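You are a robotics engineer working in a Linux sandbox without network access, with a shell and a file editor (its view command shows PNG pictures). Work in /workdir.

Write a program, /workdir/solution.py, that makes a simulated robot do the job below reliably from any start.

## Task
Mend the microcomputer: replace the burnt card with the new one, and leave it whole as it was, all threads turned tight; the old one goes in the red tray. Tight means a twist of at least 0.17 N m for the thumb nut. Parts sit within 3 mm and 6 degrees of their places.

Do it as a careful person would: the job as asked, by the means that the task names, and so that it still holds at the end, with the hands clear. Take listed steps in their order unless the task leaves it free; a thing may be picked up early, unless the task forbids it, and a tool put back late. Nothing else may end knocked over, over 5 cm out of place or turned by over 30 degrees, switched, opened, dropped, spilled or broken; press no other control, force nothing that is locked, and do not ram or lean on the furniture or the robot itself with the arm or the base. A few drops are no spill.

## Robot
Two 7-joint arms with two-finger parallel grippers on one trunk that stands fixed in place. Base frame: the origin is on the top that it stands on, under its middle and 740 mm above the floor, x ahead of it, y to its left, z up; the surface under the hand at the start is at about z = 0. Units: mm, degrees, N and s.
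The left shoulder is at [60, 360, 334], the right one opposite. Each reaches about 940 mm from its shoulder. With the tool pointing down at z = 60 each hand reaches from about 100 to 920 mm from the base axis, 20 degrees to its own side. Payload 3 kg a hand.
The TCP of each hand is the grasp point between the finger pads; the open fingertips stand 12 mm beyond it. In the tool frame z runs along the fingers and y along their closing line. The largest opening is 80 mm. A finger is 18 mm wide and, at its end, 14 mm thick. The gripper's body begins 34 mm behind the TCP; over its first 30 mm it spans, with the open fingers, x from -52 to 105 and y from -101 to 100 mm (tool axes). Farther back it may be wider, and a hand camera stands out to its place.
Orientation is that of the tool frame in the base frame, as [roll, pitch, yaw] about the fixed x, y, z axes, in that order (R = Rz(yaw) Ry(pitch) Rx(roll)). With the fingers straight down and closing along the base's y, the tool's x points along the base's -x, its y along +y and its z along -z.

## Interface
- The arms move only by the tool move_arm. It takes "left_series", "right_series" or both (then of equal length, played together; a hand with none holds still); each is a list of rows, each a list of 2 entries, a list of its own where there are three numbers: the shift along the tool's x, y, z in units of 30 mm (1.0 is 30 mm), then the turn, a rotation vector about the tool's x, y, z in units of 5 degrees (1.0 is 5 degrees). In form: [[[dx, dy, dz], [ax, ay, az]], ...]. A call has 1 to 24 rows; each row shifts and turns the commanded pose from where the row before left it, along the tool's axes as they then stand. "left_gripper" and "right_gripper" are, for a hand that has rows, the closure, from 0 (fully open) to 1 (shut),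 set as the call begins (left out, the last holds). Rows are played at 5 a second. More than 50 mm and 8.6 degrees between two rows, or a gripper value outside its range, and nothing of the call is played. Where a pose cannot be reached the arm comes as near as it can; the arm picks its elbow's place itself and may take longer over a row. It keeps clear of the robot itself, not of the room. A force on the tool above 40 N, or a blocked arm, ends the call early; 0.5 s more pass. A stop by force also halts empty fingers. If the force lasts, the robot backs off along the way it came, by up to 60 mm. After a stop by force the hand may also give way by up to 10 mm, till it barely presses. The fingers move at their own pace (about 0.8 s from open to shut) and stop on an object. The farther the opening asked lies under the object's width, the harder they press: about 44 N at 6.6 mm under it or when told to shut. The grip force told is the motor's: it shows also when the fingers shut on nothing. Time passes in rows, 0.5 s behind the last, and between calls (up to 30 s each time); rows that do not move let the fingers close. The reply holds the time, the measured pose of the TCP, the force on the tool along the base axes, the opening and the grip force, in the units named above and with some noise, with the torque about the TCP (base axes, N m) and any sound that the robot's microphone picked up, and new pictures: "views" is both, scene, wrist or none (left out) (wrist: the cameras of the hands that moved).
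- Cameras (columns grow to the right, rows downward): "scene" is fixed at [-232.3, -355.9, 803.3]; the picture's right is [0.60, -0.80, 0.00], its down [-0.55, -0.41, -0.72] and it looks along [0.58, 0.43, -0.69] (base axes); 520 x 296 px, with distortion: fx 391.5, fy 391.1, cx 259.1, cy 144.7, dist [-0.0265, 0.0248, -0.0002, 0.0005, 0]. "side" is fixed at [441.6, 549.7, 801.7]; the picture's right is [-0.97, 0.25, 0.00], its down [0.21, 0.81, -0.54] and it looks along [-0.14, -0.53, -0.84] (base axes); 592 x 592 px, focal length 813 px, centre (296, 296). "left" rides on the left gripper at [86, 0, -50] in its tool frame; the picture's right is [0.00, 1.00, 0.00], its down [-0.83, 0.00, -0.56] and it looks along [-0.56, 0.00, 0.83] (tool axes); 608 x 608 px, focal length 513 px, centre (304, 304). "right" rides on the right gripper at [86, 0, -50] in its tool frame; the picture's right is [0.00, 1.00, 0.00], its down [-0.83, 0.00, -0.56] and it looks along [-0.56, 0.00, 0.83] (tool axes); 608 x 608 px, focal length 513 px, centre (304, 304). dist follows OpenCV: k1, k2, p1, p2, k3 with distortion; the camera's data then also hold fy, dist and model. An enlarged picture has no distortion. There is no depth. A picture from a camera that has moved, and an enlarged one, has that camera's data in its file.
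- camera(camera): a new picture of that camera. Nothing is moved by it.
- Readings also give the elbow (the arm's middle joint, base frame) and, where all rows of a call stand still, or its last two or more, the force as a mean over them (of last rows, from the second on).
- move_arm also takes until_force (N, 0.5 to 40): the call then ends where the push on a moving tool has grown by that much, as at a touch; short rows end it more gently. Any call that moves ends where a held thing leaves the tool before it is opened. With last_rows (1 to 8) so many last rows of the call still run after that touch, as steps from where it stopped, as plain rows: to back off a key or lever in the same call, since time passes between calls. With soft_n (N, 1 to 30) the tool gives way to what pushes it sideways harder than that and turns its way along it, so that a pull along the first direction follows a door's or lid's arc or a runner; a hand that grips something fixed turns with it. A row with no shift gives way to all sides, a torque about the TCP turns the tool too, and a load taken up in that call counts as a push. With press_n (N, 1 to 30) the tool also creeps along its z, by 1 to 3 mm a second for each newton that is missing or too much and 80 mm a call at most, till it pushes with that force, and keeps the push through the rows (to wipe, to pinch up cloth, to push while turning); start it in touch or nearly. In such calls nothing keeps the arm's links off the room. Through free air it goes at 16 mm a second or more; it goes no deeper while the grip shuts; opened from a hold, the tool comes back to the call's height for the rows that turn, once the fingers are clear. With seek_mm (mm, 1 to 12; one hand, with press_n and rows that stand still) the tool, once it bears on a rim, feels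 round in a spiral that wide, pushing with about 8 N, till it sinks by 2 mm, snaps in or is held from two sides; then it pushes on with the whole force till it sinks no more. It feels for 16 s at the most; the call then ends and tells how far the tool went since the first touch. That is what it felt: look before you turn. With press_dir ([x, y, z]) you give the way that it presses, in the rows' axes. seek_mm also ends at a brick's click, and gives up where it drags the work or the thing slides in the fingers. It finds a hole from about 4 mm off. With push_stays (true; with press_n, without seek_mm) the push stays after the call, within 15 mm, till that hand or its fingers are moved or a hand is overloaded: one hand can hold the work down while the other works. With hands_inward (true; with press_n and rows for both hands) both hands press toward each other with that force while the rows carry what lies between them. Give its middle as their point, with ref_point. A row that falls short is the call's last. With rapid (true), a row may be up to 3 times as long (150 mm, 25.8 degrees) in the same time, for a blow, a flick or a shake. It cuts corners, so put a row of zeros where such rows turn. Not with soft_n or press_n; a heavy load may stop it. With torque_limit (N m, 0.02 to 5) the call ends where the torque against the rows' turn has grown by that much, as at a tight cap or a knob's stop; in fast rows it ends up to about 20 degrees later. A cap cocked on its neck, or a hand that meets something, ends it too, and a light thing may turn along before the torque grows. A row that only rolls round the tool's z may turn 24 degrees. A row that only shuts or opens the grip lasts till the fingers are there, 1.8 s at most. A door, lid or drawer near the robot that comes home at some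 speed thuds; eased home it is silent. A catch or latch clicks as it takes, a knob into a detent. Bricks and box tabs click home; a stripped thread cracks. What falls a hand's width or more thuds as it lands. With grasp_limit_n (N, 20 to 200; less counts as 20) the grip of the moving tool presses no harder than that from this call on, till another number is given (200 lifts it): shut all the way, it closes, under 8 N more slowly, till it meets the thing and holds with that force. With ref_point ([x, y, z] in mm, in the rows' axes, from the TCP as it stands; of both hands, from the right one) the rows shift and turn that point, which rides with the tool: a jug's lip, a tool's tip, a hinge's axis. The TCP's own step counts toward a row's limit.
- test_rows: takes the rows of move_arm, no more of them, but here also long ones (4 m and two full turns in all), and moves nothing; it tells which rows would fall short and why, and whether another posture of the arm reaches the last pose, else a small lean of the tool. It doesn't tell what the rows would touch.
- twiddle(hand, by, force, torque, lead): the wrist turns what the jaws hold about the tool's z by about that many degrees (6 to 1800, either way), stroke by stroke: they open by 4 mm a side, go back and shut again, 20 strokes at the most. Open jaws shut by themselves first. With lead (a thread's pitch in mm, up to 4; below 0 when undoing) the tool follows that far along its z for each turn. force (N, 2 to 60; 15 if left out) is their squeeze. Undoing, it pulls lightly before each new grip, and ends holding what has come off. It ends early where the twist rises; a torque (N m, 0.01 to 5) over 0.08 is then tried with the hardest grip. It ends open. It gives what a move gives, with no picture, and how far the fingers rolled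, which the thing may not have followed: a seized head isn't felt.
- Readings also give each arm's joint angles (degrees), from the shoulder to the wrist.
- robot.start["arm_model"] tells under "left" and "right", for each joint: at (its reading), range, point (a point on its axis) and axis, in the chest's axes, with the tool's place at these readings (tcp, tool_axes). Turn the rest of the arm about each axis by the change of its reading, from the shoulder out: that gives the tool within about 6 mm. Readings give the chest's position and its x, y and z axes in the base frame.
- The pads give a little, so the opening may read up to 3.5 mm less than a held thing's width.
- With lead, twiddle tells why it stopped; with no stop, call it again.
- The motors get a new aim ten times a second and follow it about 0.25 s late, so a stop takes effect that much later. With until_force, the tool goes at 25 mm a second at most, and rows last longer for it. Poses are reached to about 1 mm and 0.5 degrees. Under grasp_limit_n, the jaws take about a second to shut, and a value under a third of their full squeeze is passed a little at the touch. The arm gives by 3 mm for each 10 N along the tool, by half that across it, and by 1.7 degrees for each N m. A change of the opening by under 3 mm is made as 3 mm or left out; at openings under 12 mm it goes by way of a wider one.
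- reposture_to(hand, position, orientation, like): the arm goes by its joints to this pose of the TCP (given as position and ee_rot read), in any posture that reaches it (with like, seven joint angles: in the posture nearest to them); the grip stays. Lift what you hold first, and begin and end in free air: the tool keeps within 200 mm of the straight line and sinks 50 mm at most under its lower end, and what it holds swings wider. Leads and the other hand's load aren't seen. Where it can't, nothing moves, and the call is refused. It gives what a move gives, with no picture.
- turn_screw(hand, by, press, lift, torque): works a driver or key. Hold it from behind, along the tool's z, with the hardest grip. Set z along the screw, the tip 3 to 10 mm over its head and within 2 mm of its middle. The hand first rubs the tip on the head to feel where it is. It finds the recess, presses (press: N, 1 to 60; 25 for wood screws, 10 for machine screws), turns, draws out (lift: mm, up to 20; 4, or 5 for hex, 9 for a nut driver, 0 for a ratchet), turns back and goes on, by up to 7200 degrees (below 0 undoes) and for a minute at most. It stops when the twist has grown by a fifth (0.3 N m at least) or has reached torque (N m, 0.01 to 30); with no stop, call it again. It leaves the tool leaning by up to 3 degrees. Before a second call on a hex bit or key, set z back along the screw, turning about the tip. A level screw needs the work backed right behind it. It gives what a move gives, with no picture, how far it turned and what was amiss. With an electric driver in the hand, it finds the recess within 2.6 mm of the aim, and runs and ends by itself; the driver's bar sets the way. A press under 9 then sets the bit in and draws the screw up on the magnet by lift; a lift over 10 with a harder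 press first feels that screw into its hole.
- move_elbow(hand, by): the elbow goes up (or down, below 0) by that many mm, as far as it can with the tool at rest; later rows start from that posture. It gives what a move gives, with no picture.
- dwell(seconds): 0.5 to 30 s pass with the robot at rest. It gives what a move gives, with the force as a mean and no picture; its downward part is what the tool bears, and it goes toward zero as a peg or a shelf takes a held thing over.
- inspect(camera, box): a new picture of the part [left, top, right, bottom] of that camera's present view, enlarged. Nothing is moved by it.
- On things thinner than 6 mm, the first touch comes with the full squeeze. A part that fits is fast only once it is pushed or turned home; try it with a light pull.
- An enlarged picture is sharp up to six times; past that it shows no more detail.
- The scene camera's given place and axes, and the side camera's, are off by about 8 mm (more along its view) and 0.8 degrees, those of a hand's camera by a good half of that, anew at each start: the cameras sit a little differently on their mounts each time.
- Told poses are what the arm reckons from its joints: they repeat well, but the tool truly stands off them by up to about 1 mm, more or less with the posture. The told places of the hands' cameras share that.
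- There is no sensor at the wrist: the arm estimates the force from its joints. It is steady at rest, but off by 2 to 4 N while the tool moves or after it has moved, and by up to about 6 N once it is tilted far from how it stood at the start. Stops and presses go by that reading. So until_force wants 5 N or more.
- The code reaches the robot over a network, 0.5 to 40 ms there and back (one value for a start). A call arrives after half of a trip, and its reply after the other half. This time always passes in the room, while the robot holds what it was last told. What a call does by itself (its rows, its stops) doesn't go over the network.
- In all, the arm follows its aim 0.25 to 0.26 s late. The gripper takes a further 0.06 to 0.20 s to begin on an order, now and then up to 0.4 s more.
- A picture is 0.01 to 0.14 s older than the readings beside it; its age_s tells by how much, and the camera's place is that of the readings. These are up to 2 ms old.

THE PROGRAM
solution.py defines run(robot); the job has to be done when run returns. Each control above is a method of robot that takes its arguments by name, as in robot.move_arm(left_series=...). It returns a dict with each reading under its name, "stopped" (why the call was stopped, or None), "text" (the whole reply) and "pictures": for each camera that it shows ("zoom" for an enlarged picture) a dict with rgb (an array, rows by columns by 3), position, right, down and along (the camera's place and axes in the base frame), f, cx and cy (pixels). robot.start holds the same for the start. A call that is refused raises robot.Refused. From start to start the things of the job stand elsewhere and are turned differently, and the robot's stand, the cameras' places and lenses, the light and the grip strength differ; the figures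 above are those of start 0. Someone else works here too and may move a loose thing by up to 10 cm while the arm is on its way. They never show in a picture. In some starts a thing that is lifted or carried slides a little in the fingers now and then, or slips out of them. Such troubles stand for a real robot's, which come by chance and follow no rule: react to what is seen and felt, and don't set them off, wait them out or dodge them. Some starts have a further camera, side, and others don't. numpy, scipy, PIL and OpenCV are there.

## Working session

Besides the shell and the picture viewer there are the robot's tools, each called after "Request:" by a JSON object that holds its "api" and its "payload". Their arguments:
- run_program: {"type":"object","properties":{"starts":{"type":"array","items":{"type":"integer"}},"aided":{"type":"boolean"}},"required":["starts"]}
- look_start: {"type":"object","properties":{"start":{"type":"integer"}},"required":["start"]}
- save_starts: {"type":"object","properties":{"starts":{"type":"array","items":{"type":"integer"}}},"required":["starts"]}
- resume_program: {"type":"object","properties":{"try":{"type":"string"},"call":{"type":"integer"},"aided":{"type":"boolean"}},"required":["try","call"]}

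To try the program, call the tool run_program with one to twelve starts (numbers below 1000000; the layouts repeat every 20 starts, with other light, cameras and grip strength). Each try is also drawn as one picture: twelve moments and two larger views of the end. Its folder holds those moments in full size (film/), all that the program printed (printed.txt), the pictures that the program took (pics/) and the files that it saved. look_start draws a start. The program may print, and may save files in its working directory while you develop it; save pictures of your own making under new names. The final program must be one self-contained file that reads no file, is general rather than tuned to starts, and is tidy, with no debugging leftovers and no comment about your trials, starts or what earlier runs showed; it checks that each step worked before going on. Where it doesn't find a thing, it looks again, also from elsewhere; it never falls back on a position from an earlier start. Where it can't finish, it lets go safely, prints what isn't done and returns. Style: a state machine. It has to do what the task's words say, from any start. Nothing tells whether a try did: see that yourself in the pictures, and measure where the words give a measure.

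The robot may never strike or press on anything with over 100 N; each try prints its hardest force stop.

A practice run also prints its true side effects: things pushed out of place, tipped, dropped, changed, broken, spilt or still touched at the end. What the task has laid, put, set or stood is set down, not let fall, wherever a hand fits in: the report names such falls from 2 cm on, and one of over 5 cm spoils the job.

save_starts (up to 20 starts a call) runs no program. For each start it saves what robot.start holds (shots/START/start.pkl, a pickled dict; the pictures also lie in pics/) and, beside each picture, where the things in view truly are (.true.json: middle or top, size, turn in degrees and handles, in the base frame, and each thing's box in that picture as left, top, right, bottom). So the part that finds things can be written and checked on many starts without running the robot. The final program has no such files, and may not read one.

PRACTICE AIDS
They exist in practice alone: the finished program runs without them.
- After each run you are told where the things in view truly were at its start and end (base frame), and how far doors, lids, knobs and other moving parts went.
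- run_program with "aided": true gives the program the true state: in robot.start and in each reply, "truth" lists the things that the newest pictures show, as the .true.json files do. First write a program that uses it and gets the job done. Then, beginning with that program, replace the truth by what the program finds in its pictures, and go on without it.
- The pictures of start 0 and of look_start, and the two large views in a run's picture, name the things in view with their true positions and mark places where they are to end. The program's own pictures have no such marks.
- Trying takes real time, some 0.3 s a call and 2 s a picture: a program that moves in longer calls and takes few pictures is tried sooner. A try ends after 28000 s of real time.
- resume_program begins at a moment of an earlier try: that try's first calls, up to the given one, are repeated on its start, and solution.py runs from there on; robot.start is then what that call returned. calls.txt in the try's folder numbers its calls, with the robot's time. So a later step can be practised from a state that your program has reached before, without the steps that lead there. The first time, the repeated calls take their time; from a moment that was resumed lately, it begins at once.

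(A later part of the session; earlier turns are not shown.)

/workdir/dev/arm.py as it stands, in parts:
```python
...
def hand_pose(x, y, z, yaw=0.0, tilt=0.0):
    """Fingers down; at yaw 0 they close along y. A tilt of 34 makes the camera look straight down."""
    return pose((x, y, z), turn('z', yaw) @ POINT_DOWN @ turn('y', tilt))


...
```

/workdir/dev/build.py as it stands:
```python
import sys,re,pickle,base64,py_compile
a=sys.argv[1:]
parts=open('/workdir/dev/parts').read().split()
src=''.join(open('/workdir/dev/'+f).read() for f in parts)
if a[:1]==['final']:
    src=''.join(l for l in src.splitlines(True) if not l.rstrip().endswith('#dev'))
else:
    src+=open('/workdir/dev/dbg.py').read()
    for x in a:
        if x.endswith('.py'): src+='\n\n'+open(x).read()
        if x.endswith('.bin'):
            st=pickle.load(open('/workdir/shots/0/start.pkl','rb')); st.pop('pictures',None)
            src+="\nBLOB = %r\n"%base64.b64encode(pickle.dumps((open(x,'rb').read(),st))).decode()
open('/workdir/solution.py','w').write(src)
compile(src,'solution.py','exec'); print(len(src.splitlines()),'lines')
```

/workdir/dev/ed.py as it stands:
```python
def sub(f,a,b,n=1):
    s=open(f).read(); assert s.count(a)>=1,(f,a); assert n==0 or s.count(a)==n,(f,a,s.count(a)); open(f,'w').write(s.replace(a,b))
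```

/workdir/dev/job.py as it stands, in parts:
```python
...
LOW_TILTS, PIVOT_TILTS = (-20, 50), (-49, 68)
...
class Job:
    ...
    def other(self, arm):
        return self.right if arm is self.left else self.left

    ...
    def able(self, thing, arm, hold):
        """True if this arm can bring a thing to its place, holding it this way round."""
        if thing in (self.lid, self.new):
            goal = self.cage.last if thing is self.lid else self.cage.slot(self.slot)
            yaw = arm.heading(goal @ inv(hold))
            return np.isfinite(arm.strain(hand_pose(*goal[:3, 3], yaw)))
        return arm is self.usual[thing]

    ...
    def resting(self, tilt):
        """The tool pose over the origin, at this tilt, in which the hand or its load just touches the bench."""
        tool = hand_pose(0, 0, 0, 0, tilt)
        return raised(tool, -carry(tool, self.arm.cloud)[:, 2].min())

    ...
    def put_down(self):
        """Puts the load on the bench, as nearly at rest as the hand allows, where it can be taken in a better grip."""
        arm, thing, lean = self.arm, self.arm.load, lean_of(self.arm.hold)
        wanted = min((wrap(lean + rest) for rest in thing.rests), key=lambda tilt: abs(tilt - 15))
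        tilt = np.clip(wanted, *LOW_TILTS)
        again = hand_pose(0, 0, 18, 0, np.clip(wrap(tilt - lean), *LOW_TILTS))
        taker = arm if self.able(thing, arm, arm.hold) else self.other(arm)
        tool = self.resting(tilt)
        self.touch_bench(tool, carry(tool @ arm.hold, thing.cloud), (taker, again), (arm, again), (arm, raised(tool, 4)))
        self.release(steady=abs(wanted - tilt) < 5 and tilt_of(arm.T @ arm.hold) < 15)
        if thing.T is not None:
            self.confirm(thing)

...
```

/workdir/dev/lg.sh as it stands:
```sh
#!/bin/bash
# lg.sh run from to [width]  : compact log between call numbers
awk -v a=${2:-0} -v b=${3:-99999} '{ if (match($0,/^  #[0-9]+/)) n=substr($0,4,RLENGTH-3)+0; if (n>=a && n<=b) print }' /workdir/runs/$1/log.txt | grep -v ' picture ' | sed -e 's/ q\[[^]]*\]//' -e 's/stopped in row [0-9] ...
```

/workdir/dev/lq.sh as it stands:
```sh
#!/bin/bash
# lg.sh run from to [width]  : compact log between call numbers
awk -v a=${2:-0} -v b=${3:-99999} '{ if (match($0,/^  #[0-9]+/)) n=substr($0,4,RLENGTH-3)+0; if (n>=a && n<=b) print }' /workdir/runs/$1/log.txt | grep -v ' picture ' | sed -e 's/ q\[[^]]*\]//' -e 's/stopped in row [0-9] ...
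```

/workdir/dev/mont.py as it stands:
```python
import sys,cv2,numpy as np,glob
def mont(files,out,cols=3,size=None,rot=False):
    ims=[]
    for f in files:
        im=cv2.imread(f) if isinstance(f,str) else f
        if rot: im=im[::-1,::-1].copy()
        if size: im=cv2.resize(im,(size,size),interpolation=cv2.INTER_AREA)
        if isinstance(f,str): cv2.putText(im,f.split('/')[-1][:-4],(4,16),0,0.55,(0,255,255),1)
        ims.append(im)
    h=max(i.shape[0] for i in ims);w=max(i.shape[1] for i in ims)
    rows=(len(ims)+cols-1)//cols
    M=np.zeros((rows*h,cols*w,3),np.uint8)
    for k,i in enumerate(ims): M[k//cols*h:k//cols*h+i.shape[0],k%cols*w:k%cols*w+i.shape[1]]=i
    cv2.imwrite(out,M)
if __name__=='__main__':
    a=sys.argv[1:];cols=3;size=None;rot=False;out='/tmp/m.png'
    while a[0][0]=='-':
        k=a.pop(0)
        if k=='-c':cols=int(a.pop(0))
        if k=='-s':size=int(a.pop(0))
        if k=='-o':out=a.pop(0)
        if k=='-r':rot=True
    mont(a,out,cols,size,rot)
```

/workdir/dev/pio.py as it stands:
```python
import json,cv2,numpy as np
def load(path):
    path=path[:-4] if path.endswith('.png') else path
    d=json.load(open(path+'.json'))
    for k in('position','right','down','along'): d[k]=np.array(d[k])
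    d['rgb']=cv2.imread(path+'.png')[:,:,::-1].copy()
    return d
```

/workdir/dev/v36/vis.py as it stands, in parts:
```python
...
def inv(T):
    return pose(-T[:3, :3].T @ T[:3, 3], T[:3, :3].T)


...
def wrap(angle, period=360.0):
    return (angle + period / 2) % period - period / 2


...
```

```bash
cd /workdir/dev; ./lq.sh 038_start17 440 560 150 | grep -v -E "views_of" | head -110
```

```text
#440 t916.3 L feel<drag<bring_out p[339.2 -15.7 21.8] y-179.8 F[0.5, 0.4, 1.8] T0.2 w12.2  | TOUCH
#441 t921.6 L drag<bring_out<take p[356.5 53.5 21.9] y-159.9 F[-0.6, -1.4, 4.1] T0.02 w12.2 
#442 t925.3 L drag<bring_out<take p[369.8 94.5 21.6] y-134.7 F[-1.1, 0.6, 1.8] T0.05 w12.2 
#443 t926.5 L go<drag<bring_out p[369.1 93.7 66.1] y-134.8 F[-0.2, -0.1, 0.6] T-0.18 w12.2 
#444 t928.4 L go<rise<travel p[369.8 92.9 149.8] y-134.8 F[0.9, 0.1, 0.9] T-0.03 w12.2 
examine new card [370.34  93.65   4.  ] 1.36 [377.63 87.76 3.55 | 89.83 -0.19 51.84]
TRUE new card [350.1 109.4   3.4] err [ 0.1 -0.6 -1.6] yaw 51.8/142.0 tilt 89.8/90
grip right 107.2 tight 3 [374.69 90.03 16.03 | -179.80 -10.17 -38.19]
#449 t941.7 L travel<withdraw<use p[230.4 39.3 361.0] y-89.1 F[1.2, 0.4, 0.8] T-0.02 w80.0 
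#450 t944.2 L swing<stand_by<withdraw p[439.9 360.2 400.1] y0.3 F[-1.3, 0.2, 0.5] T-0.01 w80.0 
#451 t947.5 L swing<stand_by<withdraw p[110.8 947.4 399.5] y85.0 F[1.3, -0.4, 2.1] T0.03 w80.0 
#452 t950.8 R swing<use<take p[439.5 -360.0 399.9] y-0.1 F[0.6, -2.3, 0.3] T0.02 w80.0 
#453 t953.5 R swing<use<take p[229.3 39.3 360.0] y90.5 F[0.2, -0.3, 0.3] T0.02 w80.0 
#454 t956.0 R travel<take<fetch p[369.1 94.3 149.9] y142.0 F[-1.2, 0.1, 0.7] T0.09 w49.9 
#455 t957.6 R go<travel<take p[368.4 95.8 60.6] y141.8 F[0.1, 0.5, 2.8] T0.03 w49.9 
TRUE new card [348.5 110.1   3.4] err [-1.5  0.1 -1.6] yaw 51.9/142.0 tilt 90.4/90
#457 t958.7 R go<approach<grasp p[368.7 93.9 50.1] y141.9 F[-0.3, -0.1, 2.3] T-0.09 w49.9 
#458 t960.4 R feel<approach<grasp p[372.5 91.5 21.7] y141.9 F[-0.7, 0.6, 1.4] T-0.01 w49.9 
#459 t961.8 R feel<approach<grasp p[372.5 90.3 15.7] y141.9 F[-0.7, 0.9, 2.4] T-0.04 w49.9 
#460 t963.4 R shut<grasp<take p[372.5 90.3 15.6] y141.9 F[-0.9, 0.9, 2.5] T-0.02 w34.9 
#461 t967.5 R feel<lift<take p[372.7 89.9 61.5] y141.9 F[-0.8, 1.2, -0.2] T-0.1 w34.9 
hold [1.10 -0 12.79 | -81.26 -0.88 -89.75] lean 98.7 share 0.91
TRUE new card [347.9 109.8  48.7] err [-1.1  0.8 -1.3] yaw 51.5/-176.0 tilt 89.4/90
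spot [292 340 0 | 0 0 135]
routes [ 372.  361.  366.  380. 1000.  914.  418.  372.  358.  507.  933.  902. 1326. 1054.  843.  368.  463.]
#463 t968.7 R go<rise<travel p[372.2 89.3 82.0] y141.9 F[-0.3, 0.2, 0.2] T-0.08 w34.9 
#464 t972.8 R travel<touch_bench<put_down p[294.4 341.0 58.9] y134.8 F[0.1, 0.0, 1.3] T0.02 w34.9 
#465 t973.7 R raise_elbow<travel<touch_bench p[293.4 341.0 58.6] y134.9 F[0.0, 0.7, 1.2] T0.13 w34.9 right hand out of reach, approached as far as the
#466 t974.8 R go<descend<travel p[291.5 339.6 46.9] y134.9 F[-0.5, 0.2, 2.9] T0.02 w34.9 
#467 t976.1 R feel<lower<touch_bench p[292.5 339.8 27.4] y134.9 F[-2.2, 0.4, 1.5] T0.11 w34.9 
#468 t979.6 R feel<lower<touch_bench p[292.8 341.1 15.8] y134.9 F[-1.0, 0.5, 1.9] T0.02 w34.9  | TOUCH
TRUE new card [270.4 363.9   3.2] err [-1.6  0.9 -1.8] yaw 44.5/-174.0 tilt 89.8/90
#469 t980.7 R open<release<put_down p[291.9 340.9 15.7] y134.8 F[-0.5, 1.2, 1.3] T-0.1 w49.9 
#470 t982.2 R go<release<put_down p[288.1 344.6 60.3] y135.0 F[-0.8, 0.3, 0.7] T-0.08 w49.9 
routes [ 863. 1138. 1221. 1317. 1398. 1307.  957.  813.  845. 1243. 1268. 1435. 1451. 1423.  977.  805.  852.]
#471 t983.0 R go<rise<travel p[287.5 345.5 60.3] y135.0 F[-0.8, 0.1, 1.4] T-0.05 w49.9 right hand out of reach, approached as far as the arm can: row 
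TROUBLE put the new card in its slot the right hand did not get where it was sent
#472 t985.0 R feel<back_off p[287.2 345.1 74.7] y134.9 F[-0.9, 0.7, 0.8] T0.0 w49.9 right hand out of reach, approached as far as the arm can: row 4 (
#473 t986.2 R feel<back_off p[287.9 345.7 61.1] y135.0 F[-0.7, 0.8, 2.4] T-0.08 w49.9 
#474 t987.5 R raise_elbow<back_off p[287.5 345.2 60.9] y134.9 F[-0.9, 1.0, 1.4] T-0.05 w49.9 right hand out of reach, approached as far as the arm can
#475 t988.2 R back_off p[287.6 345.5 62.8] y135.0 F[-0.6, 0.7, 0.3] T-0.13 w49.9 right hand out of reach, approached as far as the arm can: row 1 (row
#476 t1004.9 R back_off p[229.9 38.2 319.4] y90.8 F[-1.0, 1.2, 0.2] T-0.17 w49.9 
#477 t1007.1 R swing<back_off p[229.9 39.2 319.7] y90.6 F[-1.5, 0.4, 2.0] T0.09 w49.9 
STATE put the new card in its slot call 477
routes [ 331.  928. 1076. 1333. 1465. 1337.  325.  864.  882. 1267. 1274. 1493. 1517. 1460.  318.  914.  941.]
#480 t1010.6 R go<rise<travel p[310.6 307.2 150.8] y119.9 F[0.5, -0.9, 1.0] T0.0 w80.0 
examine new card [289.36 344.63   3.31] 1.44 [294.35 338.17 4.48 | 90.32 -0.12 45.10]
TRUE new card [269.6 362.9   4.7] err [-0.4 -0.1 -0.3] yaw 45.1/140.0 tilt 90.3/90
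grip right 92.6 tight 0 [293.88 338.61 16.88 | -179.87 20.32 -44.85]
routes [ 337. 1075. 1150. 1418. 1393. 1328.  327.  866.  889. 1306. 1287. 1507. 1506. 1433.  321.  903.  969.]
#486 t1026.9 R go<rise<travel p[281.1 297.0 149.6] y260.0 F[-1.3, -1.0, -1.2] T0.01 w80.0 
#487 t1032.2 R travel<take<fetch p[240.0 183.0 150.4] y135.0 F[-1.7, -0.5, -1.1] T-0.1 w49.9 
#488 t1033.8 R travel<take<fetch p[305.2 327.8 150.1] y135.2 F[-1.7, -2.5, 0.2] T0.08 w49.9 
#489 t1035.3 R go<travel<take p[304.4 327.5 59.3] y135.2 F[-1.0, -0.6, 0.2] T0.02 w49.9 
TRUE new card [268.7 363.1   3.9] err [-1.3  0.1 -1.1] yaw 45.0/140.0 tilt 90.1/90
#491 t1036.4 R go<approach<grasp p[300.1 331.2 49.3] y134.9 F[-0.1, -1.1, -0.7] T0.02 w49.9 
#492 t1038.2 R feel<approach<grasp p[293.0 339.0 22.0] y134.8 F[-0.4, -1.5, 0.8] T-0.04 w49.9 
#493 t1039.5 R feel<approach<grasp p[291.9 340.3 17.7] y134.9 F[-0.8, -0.1, 0.8] T0.11 w49.9 
#494 t1041.1 R shut<grasp<take p[292.0 340.2 17.7] y134.8 F[-0.8, 0.0, 0.9] T0.1 w34.6 
#495 t1045.0 R feel<lift<take p[290.9 340.4 60.8] y134.9 F[-0.9, 0.0, -1.9] T-0.06 w17.6  | the held thing left the tool; the commanded pose is now th
TROUBLE put the new card in its slot the new card slipped out of the fingers
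#496 t1046.2 R open<back_off p[291.0 340.4 60.8] y134.9 F[-0.9, 0.1, -1.9] T-0.05 w27.4 
#497 t1048.5 R feel<back_off p[290.5 340.3 106.2] y134.9 F[-0.2, -0.6, -0.9] T-0.04 w27.4 
STATE put the new card in its slot call 497
#498 t1049.5 R go<rise<travel p[290.8 339.4 148.8] y134.8 F[-1.2, 0.5, -1.2] T-0.13 w27.4 
routes [ 334.  927. 1077. 1344. 1479. 1350.  328.  864.  876. 1267. 1274. 1493. 1518. 1465.  321.  912.  936.]
examine new card [286.98 344.53  15.  ] 1.45 [292.98 337.24 4.88 | 90.32 -0.22 43.04]
TRUE new card [269.1 362.8   5.1] err [-0.9 -0.2  0.1] yaw 43.0/133.0 tilt 90.3/90
grip right 91.9 tight 0 [292.51 337.69 17.26 | -179.76 20.32 -46.88]
routes [ 339. 1047. 1132. 1411. 1405. 1328.  333.  866.  887. 1300. 1278. 1494. 1511. 1439.  323.  915.  955.]
#504 t1069.6 R travel<take<fetch p[237.5 182.4 149.7] y133.0 F[-0.1, -0.6, -0.3] T-0.16 w49.6 
#505 t1071.2 R travel<take<fetch p[303.0 325.4 149.4] y133.0 F[-0.4, -2.5, -0.1] T-0.05 w49.6 
#506 t1072.9 R go<travel<take p[303.9 327.0 59.6] y132.9 F[-0.4, -1.3, 1.1] T0.02 w49.6 
TRUE new card [268.3 362.7   3.9] err [-1.7 -0.3 -1.1] yaw 42.9/133.0 tilt 90.1/90
#508 t1074.0 R go<approach<grasp p[298.1 330.3 49.7] y133.0 F[-0.7, -0.7, 1.6] T0.14 w49.6 
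#509 t1075.7 R feel<approach<grasp p[291.4 336.5 23.0] y132.9 F[-1.0, -0.1, 1.2] T0.03 w49.6 
#510 t1077.3 R feel<approach<grasp p[290.5 339.6 16.8] y133.0 F[-1.6, -0.6, -0.3] T0.12 w49.6 
#511 t1078.2 R shut<grasp<take p[290.3 339.6 16.7] y133.0 F[-0.9, -0.7, 0.1] T0.07 w34.9 
#512 t1082.3 R feel<lift<take p[291.2 338.1 61.9] y133.0 F[0.2, -0.5, -1.3] T0.02 w34.9 
hold [6.17 1.14 11.37 | -109.29 0.08 -90.02] lean 70.7 share 0.90
TRUE new card [267.9 361.5  49.4] err [-2.1  0.5 -0.6] yaw 43.0/132.0 tilt 90.5/90
spot [308 356 0 | 0 0 120]
#514 t1083.7 R travel<touch_bench<put_down p[308.3 356.5 58.1] y120.0 F[-2.4, -2.1, -0.6] T-0.08 w34.8 
#515 t1084.9 R go<descend<travel p[308.1 356.0 47.1] y120.1 F[-1.1, -0.1, 0.0] T0.04 w34.8 
#516 t1086.2 R feel<lower<touch_bench p[307.9 355.9 27.3] y120.1 F[-1.8, -0.3, 1.9] T0.12 w34.8 
#517 t1089.5 R feel<lower<touch_bench p[308.1 356.2 16.8] y120.1 F[-0.7, -0.4, 2.0] T0.14 w34.8  | TOUCH
TRUE new card [290.6 384.1   4. ] err [-2.4  1.1 -1. ] yaw 30.1/-45.0 tilt 90.0/90
#518 t1090.9 R open<release<put_down p[308.0 356.2 16.7] y120.1 F[-0.8, 0.0, 1.1] T0.17 w49.8 
#519 t1092.2 R go<release<put_down p[315.3 342.8 59.6] y120.1 F[-1.1, 1.2, -1.2] T0.02 w49.8 
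#520 t1093.4 R go<rise<travel p[314.8 343.0 148.6] y120.1 F[0.7, 0.0, -1.9] T0.05 w49.8 
routes [ 332. 1070. 1164. 1388. 1520. 1356.  326.  867.  883. 1323. 1302. 1504. 1541. 1499.  320.  913.  949.]
#524 t1096.1 R go<rise<travel p[311.7 319.4 149.7] y99.8 F[-1.1, -1.4, 0.3] T-0.03 w79.8 
examine new card [304.16 360.77   4.02] 1.38 [308.48 352.03 2.86 | 92 0.04 28.39]
TRUE new card [291.8 382.8   4.1] err [-0.2 -0.2 -0.9] yaw 28.4/119.0 tilt 92.0/90
grip right 98.3 tight 3 [306.14 356.37 16.96 | 179.96 22 -61.63]
routes [ 351. 1154. 1218. 1406. 1363. 1302.  322.  869.  905. 1340. 1319. 1509. 1514. 1440.  319.  904. 1003.]
#529 t1112.0 R go<rise<travel p[295.8 313.3 150.0] y260.2 F[0.3, -0.7, -1.2] T0.05 w79.8 
#530 t1117.3 R travel<take<fetch p[250.8 198.0 149.8] y130.8 F[-0.5, -0.8, 1.4] T0.06 w49.8 
#531 t1119.2 R travel<take<fetch p[315.2 341.2 149.9] y118.1 F[-1.5, -0.3, -0.8] T0.14 w49.8 
#532 t1120.8 R go<travel<take p[313.9 342.6 59.9] y118.6 F[-0.1, -0.2, -0.5] T0.01 w49.8 
TRUE new card [290.8 383.2   4.1] err [-1.2  0.2 -0.9] yaw 28.2/119.0 tilt 90.2/90
#534 t1121.9 R go<approach<grasp p[312.4 342.0 48.6] y117.8 F[-0.5, -0.3, 0.9] T0.12 w49.8 
#535 t1123.6 R feel<approach<grasp p[305.9 354.4 21.8] y118.3 F[0.0, -0.6, 0.1] T-0.03 w49.8 
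#536 t1125.0 R feel<approach<grasp p[305.1 357.0 17.0] y118.7 F[-0.1, -1.5, 0.4] T-0.09 w49.8 
#537 t1126.4 R shut<grasp<take p[305.4 357.2 16.9] y118.6 F[-1.2, -1.5, 0.6] T0.2 w34.9 
#538 t1130.5 R feel<lift<take p[305.1 356.2 63.1] y118.6 F[-0.8, -0.3, -1.8] T-0.02 w34.9 
hold [8.82 0.94 9.90 | -115.51 0.02 -89.97] lean 64.5 share 0.84
TRUE new card [289.3 383.3  50.4] err [-1.7  1.3 -0.6] yaw 28.6/-18.0 tilt 90.1/90
spot [308 356 0 | 0 0 120]
#540 t1131.7 R travel<touch_bench<put_down p[308.1 356.1 59.5] y120.0 F[-1.6, -0.8, -0.2] T-0.18 w34.9 
```

```bash
cd /workdir/dev; grep -n -E "examine" ../runs/038_start3/log.txt | grep -v "#" | cut -c1-150 | sed -n 1,45p; ls ../runs/038_start3; cat lib.py | head -80
```

```text
278:    examine red tray [ 196.35 -213.27   17.  ] 1.6 [194.34 -215.35 0.00 | 0.00 0.00 7.67]
322:    examine burnt card [212.49 -41.28 117.  ] 0.74 [195.62 -73.62 65.61 | -2.79 -71.72 -0.85]
331:    examine burnt card [260.12 -53.67  82.71] 0.76 [267.17 -24.27 77.07 | 160.93 65.07 117.94]
336:    examine burnt card [205.31  41.96  49.36] 0.76 [267.17 -24.27 77.07 | 160.93 65.07 117.94]
352:    examine burnt card [-82.83  39.27   3.42] 0.76 [267.17 -24.27 77.07 | 160.93 65.07 117.94]
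359:    examine burnt card [-21.74  71.15  13.94] 0.76 [267.17 -24.27 77.07 | 160.93 65.07 117.94]
364:    examine burnt card [231.87 -34.25  21.52] 0.76 [267.17 -24.27 77.07 | 160.93 65.07 117.94]
373:    examine burnt card [258.72 -67.95 144.98] 0.76 [267.17 -24.27 77.07 | 160.93 65.07 117.94]
378:    examine burnt card [249.53 -61.77 113.08] 0.76 [267.17 -24.27 77.07 | 160.93 65.07 117.94]
383:    examine burnt card [203.99 -47.82  86.12] 0.78 [214.13 -55.63 113.64 | 24.81 -27.79 1.26]
388:    examine burnt card [207.24 -12.85  14.12] 0.78 [214.13 -55.63 113.64 | 24.81 -27.79 1.26]
405:    examine burnt card [543.88  15.86 129.46] 0.78 [214.13 -55.63 113.64 | 24.81 -27.79 1.26]
413:    examine burnt card [533.6  149.28 127.33] 0.78 [214.13 -55.63 113.64 | 24.81 -27.79 1.26]
431:    examine burnt card [134.74  96.74  10.52] 0.78 [214.13 -55.63 113.64 | 24.81 -27.79 1.26]
450:    examine burnt card [212.49 -41.28 117.  ] 0.69 [205.93 -61.96 66.97 | -176.48 -34.44 175.62]
461:    examine burnt card [208.14 -56.76  89.24] 0.71 [205.68 -44.10 103.13 | 117.89 -72.22 -113.25]
471:    examine burnt card [277.04 -79.81 152.92] 0.88 [270.56 -37.53 61.76 | -80.19 78.91 -85.30]
483:    examine burnt card [-79.03  42.05   9.95] 0.88 [270.56 -37.53 61.76 | -80.19 78.91 -85.30]
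484:    examine burnt card [-23.19  72.7    5.85] 0.88 [270.56 -37.53 61.76 | -80.19 78.91 -85.30]
490:    examine burnt card [-28.96 -37.66  70.48] 0.88 [270.56 -37.53 61.76 | -80.19 78.91 -85.30]
508:    examine burnt card [ 591.37 -137.1    36.72] 0.88 [270.56 -37.53 61.76 | -80.19 78.91 -85.30]
515:    examine burnt card [547.38  16.84 128.2 ] 0.88 [270.56 -37.53 61.76 | -80.19 78.91 -85.30]
525:    examine burnt card [535.68 151.83 122.48] 0.88 [270.56 -37.53 61.76 | -80.19 78.91 -85.30]
535:    examine burnt card [189.42 127.78  63.65] 0.92 [197.32 126.04 76.25 | -0.93 -5.10 -7.73]
540:    examine burnt card [157.98 129.17  61.07] 0.92 [197.32 126.04 76.25 | -0.93 -5.10 -7.73]
554:    examine burnt card [212.49 -41.28 117.  ] 0.83 [241.86 -60.05 99.39 | -1.02 8.18 1.69]
564:    examine burnt card [175.14 132.85  49.89] 0.83 [241.86 -60.05 99.39 | -1.02 8.18 1.69]
570:    examine burnt card [211.5  -37.75  89.15] 0.83 [241.86 -60.05 99.39 | -1.02 8.18 1.69]
579:    examine burnt card [268.3  -78.69 147.36] 0.85 [269.16 -70.18 144.30 | -28.93 -46.32 147.89]
590:    examine burnt card [-78.89  42.23  10.38] 0.85 [269.16 -70.18 144.30 | -28.93 -46.32 147.89]
591:    examine burnt card [-23.47  72.94   6.03] 0.85 [269.16 -70.18 144.30 | -28.93 -46.32 147.89]
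592:    examine burnt card [11.26 86.35 98.51] 0.85 [269.16 -70.18 144.30 | -28.93 -46.32 147.89]
604:    examine burnt card [229.96 -48.7  115.4 ] 0.87 [192.93 -44.08 37.26 | -84.26 -80.24 86.25]
621:    examine burnt card [ 590.79 -137.84   39.16] 0.87 [192.93 -44.08 37.26 | -84.26 -80.24 86.25]
628:    examine burnt card [547.27  17.22 128.16] 0.87 [192.93 -44.08 37.26 | -84.26 -80.24 86.25]
638:    examine burnt card [535.4  152.16 123.08] 0.87 [192.93 -44.08 37.26 | -84.26 -80.24 86.25]
648:    examine burnt card [ 599.69 -285.05   51.4 ] 0.87 [192.93 -44.08 37.26 | -84.26 -80.24 86.25]
649:    examine burnt card [ 547.27 -290.83   19.92] 0.87 [192.93 -44.08 37.26 | -84.26 -80.24 86.25]
657:    examine burnt card [212.49 -41.28 117.  ] 0.65 [269.31 -50.47 105.27 | -160.25 64.14 163.06]
666:    examine burnt card [226.92  51.07  88.71] 0.77 [197.71 130.97 73.28 | -3.98 -5.68 13.06]
671:    examine burnt card [212.35 -37.46  88.49] 0.77 [197.71 130.97 73.28 | -3.98 -5.68 13.06]
680:    examine burnt card [266.86 -79.44 147.77] 0.87 [260.78 -65.93 143.67 | 3.69 -53.24 92.83]
689:    examine burnt card [206.8   34.85  83.78] 0.87 [260.78 -65.93 143.67 | 3.69 -53.24 92.83]
694:    examine burnt card [-76.27 -30.66  70.61] 0.87 [260.78 -65.93 143.67 | 3.69 -53.24 92.83]
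695:    examine burnt card [-81.62  39.48   3.43] 0.87 [260.78 -65.93 143.67 | 3.69 -53.24 92.83]
calls.txt
film
film.png
log.txt
pics
printed.txt
solution.py
state_0000.bin
state_0026.bin
state_0074.bin
state_0082.bin
state_0145.bin
state_0154.bin
state_0176.bin
state_0190.bin
state_0194.bin
state_0298.bin
state_0381.bin
state_0461.bin
state_0550.bin
state_0649.bin
state_0734.bin
state_0798.bin
import glob,pickle,time
from pio import load
from mont import mont
src=''.join(open('/workdir/dev/'+f).read() for f in open('/workdir/dev/parts').read().split())
def trace(*a):pass
def note(*a):print(*a)
def compare(*a):pass
exec(compile(src,'parts','exec'))
np.set_printoptions(precision=2,suppress=True,linewidth=200)
def show(T):
    if T is None: return 'None'
    return '[%.2f %.2f %.2f | %.2f %.2f %.2f]' % (*T[:3, 3], *Rot.from_matrix(T[:3, :3]).as_euler('xyz', degrees=True))
class FakeRobot:
    start=pickle.load(open('/workdir/shots/0/start.pkl','rb'))
def pics(d,h): return [f for f in sorted(glob.glob(f'/workdir/runs/{d}/pics/*_{h}.png')) if '/000_' not in f]
import zlib
def state(d,tag='a'): return pickle.loads(zlib.decompress(open(f'/workdir/runs/{d}/state_{tag}.bin','rb').read()))
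exec(open('/workdir/dev/tools.py').read().replace('from vis import *','').split('def cal005')[0])
CAM=pose((86,0,-50),Rot.from_matrix(np.array([[0,1,0],[-0.829,0,-0.559],[-0.559,0,0.829]]).T).as_matrix())
def tool_of(v): return v.told@inv(CAM)
def VF(f,m=None,w=80):
    v=View(load(f),m,[]); v.tool=tool_of(v)
    v.screens=[(FINGER, v.tool @ pose(R=turn('z', side)) @ pose((0, w / 2, 0))) for side in (0, 180)]
    return v
def V(d,n,h,m,w=80): return VF(f'/workdir/runs/{d}/pics/{n:03d}_{h}.png',m,w)
import re
def picfile(d,n):
    calls=[int(m.group(1)) for m in re.finditer(r'#(\d+) picture',open(f'/workdir/runs/{d}/log.txt').read())]
    files=sorted((f for f in glob.glob(f'/workdir/runs/{d}/pics/*.png') if '/000_' not in f),key=lambda f:int(f.split('/')[-1].split('_')[0]))
    files=files[len(files)-len(calls):] if len(files)>len(calls) else files
    return files[calls.index(n)]
def st(d,n=None):
    fs=sorted(glob.glob(f'/workdir/runs/{d}/state_*.bin'))
    if n is not None: fs=[f for f in fs if int(f[-8:-4])<=n] or fs[:1]
    return pickle.loads(zlib.decompress(open(fs[-1],'rb').read()))
def VC(d,n,w=None):
    f=picfile(d,n); h='left' if 'left' in f else 'right'
    if w is None:
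        w=80
        for m in re.finditer(r'#(\d+) t\S+ ([LR]) .*? w([\d.]+) q',open(f'/workdir/runs/{d}/log.txt').read()):
            if int(m.group(1))<n and m.group(2)==h[0].upper(): w=float(m.group(3))
    return VF(f,st(d)['arms'][h]['mount'],w)
def room_of(s):
    r=Room.__new__(Room); r.__dict__.update(s['room']); r.grown={}; r.xy=Room.CORNER+Room.CELL*np.stack(np.indices(Room.SHAPE),-1); return r
def room_pic(r,z=2,marks=()):
    H=np.max([r.fixed,*r.things.values()],0)
    im=cv2.applyColorMap(np.uint8(np.clip(H/300,0,1)**.5*255),cv2.COLORMAP_JET); im[H==0]=255
    im=cv2.resize(im[::-1,::-1],None,fx=z,fy=z,interpolation=cv2.INTER_NEAREST)
    f=lambda x,y:(int((Room.SHAPE[1]-1-(y-Room.CORNER[1])/4+.5)*z),int((Room.SHAPE[0]-1-(x-Room.CORNER[0])/4+.5)*z))
    for y,c in((360,(0,160,0)),(-360,(160,0,160))):
        for rr in(300,745): cv2.circle(im,f(60,y),int(rr/4*z),c,1)
    for p in marks: cv2.circle(im,f(*p[:2]),3,(0,0,0),-1)
    return im
def note(*a):pass
def ex(thing,d,calls,place,last=None,pic=False):
    views=[VC(d,n) for n in calls]; t=time.time()
    thing.last=last if last is not None else pose()
    v,T=thing.identify(views,None if place is None else np.array(place,float))
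    print(d,calls,'t %.1f  %.2f'%(time.time()-t,v),show(T),'tilt %.0f'%tilt_of(T) if T is not None else '')
    return [overlay(v,thing.model_at(T),T,box='auto') for v in views] if pic else T

class _R(FakeRobot): Refused=Exception
def job_at(d,n):
    s=st(d,n); job=Job(_R())
    job.__dict__.update(s['job']); job.arm=getattr(job,s['arm']); job.room=room_of(s)
    th={t.name:t for t in (job.cage,job.lid,job.tray,job.old,job.new,*job.nuts)}
    for k,t in th.items(): t.__dict__.update(s['things'][k])
    for h,a in s['arms'].items():
        getattr(job,h).__dict__.update(a); getattr(job,h).load=th.get(a['load'])
    return job
```

```bash
cd /workdir/dev; grep -E "TROUBLE|STATE|SABOT|drag [lr]|pinch [lr]|grip [lr]|spot |^ *hold" ../runs/038_start6/log.txt | cut -c1-150 | sed -n 18,100p; echo ------; grep -E "TROUBLE|STATE|SABOT|drag [lr]|pinch [lr]|grip [lr]|spot \[|^ *hold" ../runs/038_start19/log.txt | cut -c1-150 | sed -n 18,60p
```

```text
    spot [452.00 308.00 0.00 | 0.00 0.00 -60.00]
STATE put the lid aside call 177
    grip left 0.2 tight 0 [452.26 308.50 17.57 | -180.00 0.00 120.04]
STATE pull the burnt card call 177
    hold [3.12 -0.26 4.56 | 155.24 0.01 89.68] lean 24.8 share 0.89
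STATE lay the burnt card in the tray call 191
SABOTAGE burnt card [301.45 -77.00 208.84 | -19.66 0.16 -11.57] in cage [22.94 -67.12 103.84 | -19.66 0.16 -10.90]
TROUBLE lay the burnt card in the tray the burnt card slipped out of the fingers
STATE lay the burnt card in the tray call 195
    grip left 31.9 tight 13 [433.41 -52.87 16.33 | 179.60 -8.55 167.93]
    hold [-0.98 0.19 13.12 | 83.58 -0.05 89.13] lean 96.4 share 0.60
TROUBLE lay the burnt card in the tray something was in the way of the burnt card
    hold [0.36 0.17 12.33 | 84.03 0.23 88.39] lean 96.0 share 0.74
STATE lay the burnt card in the tray call 223
STATE lay the burnt card in the tray call 229
STATE put the new card in its slot call 234
    grip right 1.9 tight 0 [158.90 142.68 77.95 | -180.00 10.00 -77.47]
    hold [-1.46 -0.83 2.57 | 170.43 -0.31 -90.09] lean -9.6 share 0.90
SABOTAGE new card [263.62 21.29 197.22 | 0.23 0.10 0.81] in cage [-16.03 30.73 92.22 | 0.23 0.10 1.47]
TROUBLE put the new card in its slot the new card slipped out of the fingers
STATE put the new card in its slot call 256
    grip right 86.4 tight 86 [311.43 11.34 93.24 | 131.30 9.26 -84.00]
    pinch right 76.7 worst 76 20 [311.84 10.82 99.91 | 180.00 18.00 2.15]
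    spot [340.00 260.00 0.00 | 0.00 0.00 -150.00]
    grip right 93.7 tight 0 [350.11 199.77 15.96 | -179.92 10.40 -38.46]
    hold [-0.53 -0.67 12.49 | -99.86 0.45 -90.27] lean 80.1 share 0.92
    spot [372.00 228.00 0.00 | 0.00 0.00 135.00]
    grip right 90.9 tight 0 [370.83 230.35 16.92 | -179.80 20.28 -44.02]
    hold [6.51 0.27 11.15 | -110.01 -0.39 -90.39] lean 70.0 share 0.81
    spot [372.00 228.00 0.00 | 0.00 0.00 135.00]
    grip right 92.2 tight 0 [372.09 229.77 16.92 | -179.84 20.66 -44.48]
    hold [6.74 1.54 10.96 | -110.30 -0.54 -90.60] lean 69.7 share 0.84
    spot [372.00 228.00 0.00 | 0.00 0.00 135.00]
    grip right 90.6 tight 0 [373.68 227.13 16.85 | -179.91 20.29 -44.16]
    hold [6.44 -0.51 11.99 | -109.82 -0.46 -90.11] lean 70.2 share 0.89
    spot [372.00 228.00 0.00 | 0.00 0.00 135.00]
    grip right 91.3 tight 0 [372.33 228.77 16.95 | -179.78 20.46 -44.68]
    hold [7.06 -0.75 11.61 | -109.76 -0.36 -90.58] lean 70.2 share 0.89
    spot [372.00 228.00 0.00 | 0.00 0.00 135.00]
    grip right 90.4 tight 0 [373.09 225.89 16.89 | -179.85 20.25 -45.54]
    hold [5.97 -0.09 11.31 | -110.06 0.77 -89.46] lean 69.9 share 0.83
    spot [372.00 228.00 0.00 | 0.00 0.00 135.00]
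TROUBLE put the new card in its slot the new card cannot be got into a good grip
STATE put the new card in its slot call 399
    grip right 90.4 tight 0 [374.70 228.06 16.88 | -179.88 20.36 -43.50]
TROUBLE put the new card in its slot the new card is not where it was
STATE put the new card in its slot call 408
    grip right 97.8 tight 4 [351.69 290.94 17.51 | 178.88 20.32 -40.00]
    hold [6.06 -0.87 12.29 | -110.00 0.13 -90.44] lean 70.0 share 0.88
    spot [308.00 308.00 0.00 | 0.00 0.00 135.00]
    grip left 76.6 tight 13 [308.79 309.14 16.92 | 179.35 -50.16 135.74]
    hold [-12.24 0.12 9.43 | -119.69 -0.23 89.63] lean -60.3 share 0.76
    spot [308.00 324.00 0.00 | 0.00 0.00 -45.00]
    grip right 94.2 tight 0 [308.98 323.18 17.59 | -178.77 20.40 -44.21]
    hold [5.74 0.37 10.67 | -109.96 0.40 -90.26] lean 70.0 share 0.86
    spot [308.00 308.00 0.00 | 0.00 0.00 135.00]
    grip left 76.1 tight 13 [308.70 308.73 16.99 | 179.24 -49.99 136.38]
    hold [-12.54 0.19 5.58 | -144.77 0.04 89.48] lean -35.2 share 0.78
    spot [308.00 276.00 0.00 | 0.00 0.00 -135.00]
    hold [-10.16 -0.94 2.59 | -177.15 -0.08 89.94] lean -2.8 share 0.85
SABOTAGE new card [301.44 122.84 171.38 | -13.05 -0.10 -18.11] in cage [20.62 132.71 66.38 | -13.05 -0.10 -17.45]
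TROUBLE put the new card in its slot the new card slipped out of the fingers
STATE put the new card in its slot call 520
    grip right 146.3 tight 56 [319.93 173.59 17.26 | -179.94 -30.44 -106.57]
    drag right 7.5 [318.64 169.21 22.02 | -180.00 0.00 -150.00] [350.15 155.44 22.02 | -180.00 0.00 -170.00]
    grip right 92.5 tight 0 [352.56 158.88 17.47 | -179.60 -36.19 -126.80]
    hold [-10.14 0.10 8.31 | 130.08 0.92 -89.62] lean -49.9 share 0.78
    spot [324.00 276.00 0.00 | 0.00 0.00 -30.00]
    grip right 64.2 tight 0 [324.34 277.38 16.86 | -179.25 -51.30 149.82]
    hold [-10.95 0.44 5.48 | 144.92 0.80 -90.35] lean -35.1 share 0.78
    spot [308.00 292.00 0.00 | 0.00 0.00 150.00]
    hold [-9.47 -0.71 3.80 | 176.86 0.34 -89.61] lean -3.1 share 0.91
    hold [-10.07 -0.47 6.51 | 175.37 0.15 -89.66] lean -4.6 share 0.76
STATE press the new card home call 592
STATE put the lid on call 599
    grip left 0.2 tight 0 [452.26 308.50 17.57 | -180.00 0.00 120.04]
    grip left 0.2 tight 0 [452.26 308.50 17.57 | -180.00 0.00 120.04]
    hold [-0.16 -0.02 15.57 | -179.90 0.12 89.89] lean -0.1 share 0.99
    hold [-0.42 -0.36 16.02 | -179.89 0.16 89.83] lean -0.1 share 0.98
STATE put the lid on call 626
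STATE set the right nut on its stud call 626
    grip left 0.6 tight 0 [401.50 178.95 18.79 | 180.00 0.00 105.00]
    hold [-0.68 -0.08 2.60 | 178.27 -0.15 90.06] lean 1.7 share 0.96
------
    spot [356.00 436.00 0.00 | 0.00 0.00 -30.00]
STATE put the lid aside call 178
    grip left 10.4 tight 0 [355.48 435.39 17.49 | 180.00 0.00 150.12]
STATE pull the burnt card call 178
    hold [3.47 -0.22 3.84 | 154.76 0.29 90.17] lean 25.2 share 0.86
STATE lay the burnt card in the tray call 192
SABOTAGE burnt card [200.47 3.30 194.79 | -20.04 -0.07 10.42] in cage [-28.99 -86.00 89.79 | -20.04 -0.07 9.80]
TROUBLE lay the burnt card in the tray the burnt card slipped out of the fingers
STATE lay the burnt card in the tray call 196
    drag left 31.2 [264.06 -56.37 22.92 | 180.00 0.00 -50.00] [298.79 -50.06 22.92 | 180.00 0.00 -5.00]
    grip left 22.4 tight 3 [346.46 -59.40 16.02 | 179.88 10.34 169.62]
    hold [0.07 -0.76 12.35 | -80.83 0.37 90.02] lean -99.2 share 0.79
STATE lay the burnt card in the tray call 228
STATE put the new card in its slot call 234
    grip right 8.5 tight 0 [271.34 270.52 77.46 | 180.00 0.00 -87.15]
    hold [-0.23 1.18 1.74 | -179.40 0.42 -90.22] lean 0.6 share 0.89
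SABOTAGE new card [274.10 195.27 167.06 | 0.70 -0.22 3.02] in cage [46.72 105.17 62.06 | 0.70 -0.22 2.40]
TROUBLE put the new card in its slot the new card slipped out of the fingers
STATE put the new card in its slot call 259
    drag right 20.5 [311.00 216.39 21.31 | 180.00 0.00 -90.00] [335.78 213.13 21.31 | 180.00 0.00 -90.00]
    drag right 11.3 [334.90 214.09 20.47 | 180.00 0.00 180.00] [354.73 229.31 20.47 | 180.00 0.00 180.00]
    grip left 123.8 tight 4 [339.32 195.84 17.25 | 179.74 -0.15 36.44]
    hold [-1.17 0.31 13.16 | -90.95 -0.60 89.50] lean -89.0 share 0.75
    spot [484.00 564.00 0.00 | 0.00 0.00 -75.00]
    grip left 69.0 tight 3 [482.87 566.30 16.76 | -179.77 -49.73 105.27]
TROUBLE put the new card in its slot the new card is not where it was
STATE put the new card in its slot call 317
    drag left 3.8 [519.44 530.55 20.55 | 180.00 0.00 150.00] [494.35 543.23 20.55 | 180.00 0.00 170.00]
    grip left 119.1 tight 3 [523.15 504.20 16.34 | -179.15 9.28 126.10]
    hold [-0.61 -0.76 12.88 | -81.23 0.55 89.85] lean -98.8 share 0.82
    spot [484.00 548.00 0.00 | 0.00 0.00 -75.00]
    grip left 100.2 tight 2 [477.50 548.30 17.37 | 179.62 -39.96 104.82]
    hold [-11.31 -0.70 7.62 | -130.89 0.60 89.33] lean -49.1 share 0.85
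    spot [484.00 580.00 0.00 | 0.00 0.00 -75.00]
    grip left 68.1 tight 3 [484.38 579.69 16.84 | -179.58 -49.76 104.80]
    hold [-12.39 -0.50 6.66 | -140.05 -0.04 89.72] lean -39.9 share 0.86
    spot [500.00 484.00 0.00 | 0.00 0.00 -90.00]
    hold [-11.05 -0.42 4.79 | -176.43 -0.28 90.22] lean -3.6 share 0.83
SABOTAGE new card [289.98 139.67 196.49 | 0.07 -0.14 0.58] in cage [62.00 49.39 91.49 | 0.07 -0.14 -0.04]
TROUBLE put the new card in its slot the new card slipped out of the fingers
STATE put the new card in its slot call 416
TROUBLE put the new card in its slot there is no way to take the new card
STATE put the new card in its slot call 435
```

```bash
cd /workdir/dev; ./py <<'EOF'
from ed import sub
sub('job.py', '''        tilt = np.clip(wanted, *LOW_TILTS)
        again = hand_pose(0, 0, 18, 0, np.clip(wrap(tilt - lean), *LOW_TILTS))
        taker = arm if self.able(thing, arm, arm.hold) else self.other(arm)
        tool = self.resting(tilt)
''', '''        tilt = np.clip(wanted, *LOW_TILTS)
        tool, in_line = self.resting(tilt), wrap(tilt - lean)
        again = hand_pose(0, 0, 18, 180 * (in_line < -45), np.clip(in_line if in_line >= -45 else -in_line, *LOW_TILTS))
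        taker = arm if self.able(thing, arm, inv(again) @ tool @ arm.hold) else self.other(arm)
''')
EOF
ls ../runs/038_start6/*.bin ../runs/038_start17/*.bin; cat h_n2.py; cat dbg.py
```

```text
../runs/038_start17/state_0000.bin
../runs/038_start17/state_0026.bin
../runs/038_start17/state_0074.bin
../runs/038_start17/state_0083.bin
../runs/038_start17/state_0146.bin
../runs/038_start17/state_0155.bin
../runs/038_start17/state_0179.bin
../runs/038_start17/state_0195.bin
../runs/038_start17/state_0199.bin
../runs/038_start17/state_0216.bin
../runs/038_start17/state_0245.bin
../runs/038_start17/state_0294.bin
../runs/038_start17/state_0390.bin
../runs/038_start17/state_0396.bin
../runs/038_start17/state_0419.bin
../runs/038_start17/state_0477.bin
../runs/038_start17/state_0497.bin
../runs/038_start17/state_0644.bin
../runs/038_start17/state_0664.bin
../runs/038_start6/state_0000.bin
../runs/038_start6/state_0026.bin
../runs/038_start6/state_0074.bin
../runs/038_start6/state_0082.bin
../runs/038_start6/state_0146.bin
../runs/038_start6/state_0155.bin
../runs/038_start6/state_0177.bin
../runs/038_start6/state_0191.bin
../runs/038_start6/state_0195.bin
../runs/038_start6/state_0223.bin
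../runs/038_start6/state_0229.bin
../runs/038_start6/state_0234.bin
../runs/038_start6/state_0256.bin
../runs/038_start6/state_0399.bin
../runs/038_start6/state_0408.bin
../runs/038_start6/state_0520.bin
../runs/038_start6/state_0592.bin
../runs/038_start6/state_0599.bin
../runs/038_start6/state_0626.bin
../runs/038_start6/state_0638.bin
../runs/038_start6/state_0687.bin
../runs/038_start6/state_0747.bin
../runs/038_start6/state_0773.bin
def hook(job):
    LIMIT[0] = _N[0] + 170


import pickle as _pickle, time as _time, zlib as _zlib, base64 as _b64, traceback as _tb
_LOG = open('log.txt', 'w', buffering=1)
_N = [0]
TRUE = {}
BLOB = None
LIMIT = [1200]
_SAID = Counter()


def print(*a, _p=print):
    _SAID[a] += 1
    if _SAID[a] < 3 and sum(min(v, 2) for v in _SAID.values()) < 14 or str(a[0]).startswith(('The', 'Not', 'CRASH')): _p(*a)
np.set_printoptions(precision=2, suppress=True, linewidth=200)


def note(*a):
    _LOG.write(' '.join(map(str, a)) + '\n')


def show(T):
    if T is None: return 'None'
    return '[%.2f %.2f %.2f | %.2f %.2f %.2f]' % (*T[:3, 3], *Rot.from_matrix(T[:3, :3]).as_euler('xyz', degrees=True))


def absorb(r):
    if 'truth' in r:
        TRUE.clear()
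    for t in r.get('truth', []):
        TRUE.setdefault(t['name'], []).append(t)


def compare(thing, T=None):
    T = thing.T if T is None else T
    name, mid = {'cage': ('card cage', (0, 0, -47)), 'lid': ('cage lid', (0, 0, 10.5)), 'red tray': ('red tray', (0, 0, 4)),
                 'burnt card': ('burnt card', (0, 0, -35)), 'new card': ('new card', (0, 0, -35))}.get(thing.name, ('thumb nut', (0, 0, -8.5)))
    p = carry(T, mid)
    ts = sorted(TRUE.get(name, []), key=lambda t: np.linalg.norm(np.array(t.get('centre', t.get('top'))) - p))
    if ts:
        t = ts[0]
        note('    TRUE', thing.name, p.round(1), 'err', (p - t.get('centre', t.get('top'))).round(1), 'yaw %.1f/%s tilt %.1f/%s' % (yaw_of(T), t.get('yaw'), tilt_of(T), t.get('tilt')))
    else:
        note('    AT', thing.name, p.round(1), 'yaw %.1f tilt %.1f' % (yaw_of(T), tilt_of(T)))


def trace(arm):
    r, h = arm.reply, arm.hand
    extra = [l for l in r['text'].split('\n') if l.strip() and not l.startswith(('left_', 'right_', 'chest', 't:')) and 'allow a turn' not in l]
    import sys
    f = sys._getframe(2); names = []
    while f and f.f_code.co_name != 'run' and len(names) < 3:
        if f.f_code.co_name not in ('play', 'follow', 'go_along', '<listcomp>', '<genexpr>'): names.append(f.f_code.co_name)
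        f = f.f_back
    note('  #%d t%.1f %s %s p[%.1f %.1f %.1f] y%.1f F%s T%s w%.1f q%s' % (_N[0], r['t'], h[0].upper(), '<'.join(names), *arm.T[:3, 3], arm.heading(arm.T),
         r[h + '_wrist_force'], r[h + '_ft_torque'][2], arm.width, [int(q) for q in r[h + '_joint angles']]), ' | '.join(extra)[:400])


class Counted:
    def __init__(s, robot):
        s._r = robot; s.start = robot.start; s.Refused = robot.Refused
    def __getattr__(s, k):
        if k.startswith('_'): raise AttributeError(k)
        f = getattr(s._r, k)
        def g(**kw):
            _N[0] += 1
            if _N[0] > LIMIT[0]: raise RuntimeError('call limit')
            r = f(**kw)
            absorb(r)
            if k in ('camera', 'inspect'): note('  #%d picture' % _N[0], kw)
            return r
        return g


def _plain(o, skip):
    return {k: v for k, v in o.__dict__.items() if k not in skip}


def _things(job):
    return {t.name: t for t in (job.cage, job.lid, job.tray, job.old, job.new, *job.nuts)}


def mark(job, state):
    note('STATE', state, 'call', _N[0])
    d = {'state': state, 'call': _N[0], 'arm': job.arm.hand,
         'job': _plain(job, ('robot', 'left', 'right', 'arm', 'room', 'cage', 'lid', 'tray', 'old', 'new', 'nuts', 'states', 'usual')),
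         'room': job.room and _plain(job.room, ('grown', 'xy')),
         'things': {n: _plain(t, ('model', 'twin', 'cage')) for n, t in _things(job).items()},
         'arms': {a.hand: dict(_plain(a, ('robot', 'reply', 'load')), load=a.load and a.load.name) for a in (job.left, job.right)}}
    open('state_%04d.bin' % _N[0], 'wb').write(_zlib.compress(_pickle.dumps(d)))


def restore(job, d):
    job.__dict__.update(d['job']); job.arm = getattr(job, d['arm'])
    if d['room']:
        job.room = Room.__new__(Room); job.room.__dict__.update(d['room']); job.room.grown = {}
        job.room.xy = Room.CORNER + Room.CELL * np.stack(np.indices(Room.SHAPE), -1)
    things = _things(job)
    for n, t in things.items(): t.__dict__.update(d['things'][n])
    for h, a in d['arms'].items():
        getattr(job, h).__dict__.update(a); getattr(job, h).load = things.get(a['load'])


def develop(robot, Job):
    try:
        if BLOB:
            d, robot.start = _pickle.loads(_b64.b64decode(BLOB))
            d = _pickle.loads(_zlib.decompress(d))
            job = Job(robot); restore(job, d); _N[0] = d['call']
            if 'hook' in globals(): hook(job)
            job.run(d['state'])
        else:
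            job = Job(robot)
            if 'hook' in globals(): hook(job)
            job.run()
    except Exception as e:
        note(_tb.format_exc()); print('CRASH', repr(e))
    note('END')
```

```bash
cd /workdir/dev; ./py <<'EOF'
from ed import sub
sub('job.py', '''        tool, in_line = self.resting(tilt), wrap(tilt - lean)
        again = hand_pose(0, 0, 18, 180 * (in_line < -45), np.clip(in_line if in_line >= -45 else -in_line, *LOW_TILTS))
''', '''        tool, in_line = self.resting(tilt), wrap(tilt - lean)
        again = hand_pose(0, 0, 18, 180, LOW_TILTS[1]) if in_line < -45 else hand_pose(0, 0, 18, 0, np.clip(in_line, *LOW_TILTS))
''')
EOF
python build.py ../runs/038_start6/state_0256.bin h_n2.py
```

```text
2339 lines
```

Request:
{"api": "resume_program", "payload": {"try": "038_start6", "call": 256, "aided": true}}

```text
start 6: the program ran to its end; ended at 790 s after 170 calls; force stops 0; side effects: none; picture: runs/039_start6/film.png
truly, at the start (base frame, mm): cage lid middle [280.0, -10.0, 115.0], turned -90.0 degrees; new card middle [157.0, 144.0, 41.0], turned -77.0 degrees; thumb nut middle [280.0, 62.0, 114.0], turned -90.0 degrees; thumb nut middle [280.0, -82.0, 114.0], turned -90.0 degrees; leaflet middle [602.0, -51.0, 133.0], turned -102.0 degrees; leaflet middle [640.0, -520.0, 133.0], turned -90.0 degrees; white rig board middle [423.0, -360.0, 11.0], turned -88.0 degrees; red rig board middle [333.0, -360.0, 11.0], turned -93.0 degrees; card cage middle [280.0, -10.0, 58.0], turned -90.0 degrees; red tray middle [324.0, -213.0, 13.0], turned -89.0 degrees; rig base middle [355.0, -520.0, 48.0], turned -90.0 degrees
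truly, at the end (base frame, mm): cage lid middle [452.0, 308.0, 13.0], turned -60.0 degrees; new card middle [300.0, 305.0, 5.0], turned 151.0 degrees; thumb nut middle [276.0, 197.0, 9.0], turned -37.0 degrees; thumb nut middle [402.0, 179.0, 9.0], turned -60.0 degrees; card stand middle [158.0, 144.0, 22.0], turned -77.0 degrees; card cage middle [279.0, -10.0, 58.0], turned -91.0 degrees; black cartridge middle [270.0, -976.0, 9.0], turned -84.0 degrees; pink chip case middle [267.0, -1054.0, 10.0], turned -95.0 degrees; white kit box left side middle [158.0, -1132.0, 2.0], turned to 0.0 degrees (shut 90.0, open 0.0); white kit box left front ear middle [60.0, -1132.0, 2.0], turned to -0.0 degrees (shut 90.0, open 0.0); leaflet middle [603.0, -51.0, 133.0], turned -102.0 degrees
truly, parts that move: white kit box left side turns from 90 (shut) to 0 (open) degrees: 0 at the start, 0 to 0 on the way, 0 at the end; white kit box left front ear turns from 90 (shut) to 0 (open) degrees: -0 at the start, -0 to -0 on the way, -0 at the end
CRASH RuntimeError('call limit')
```

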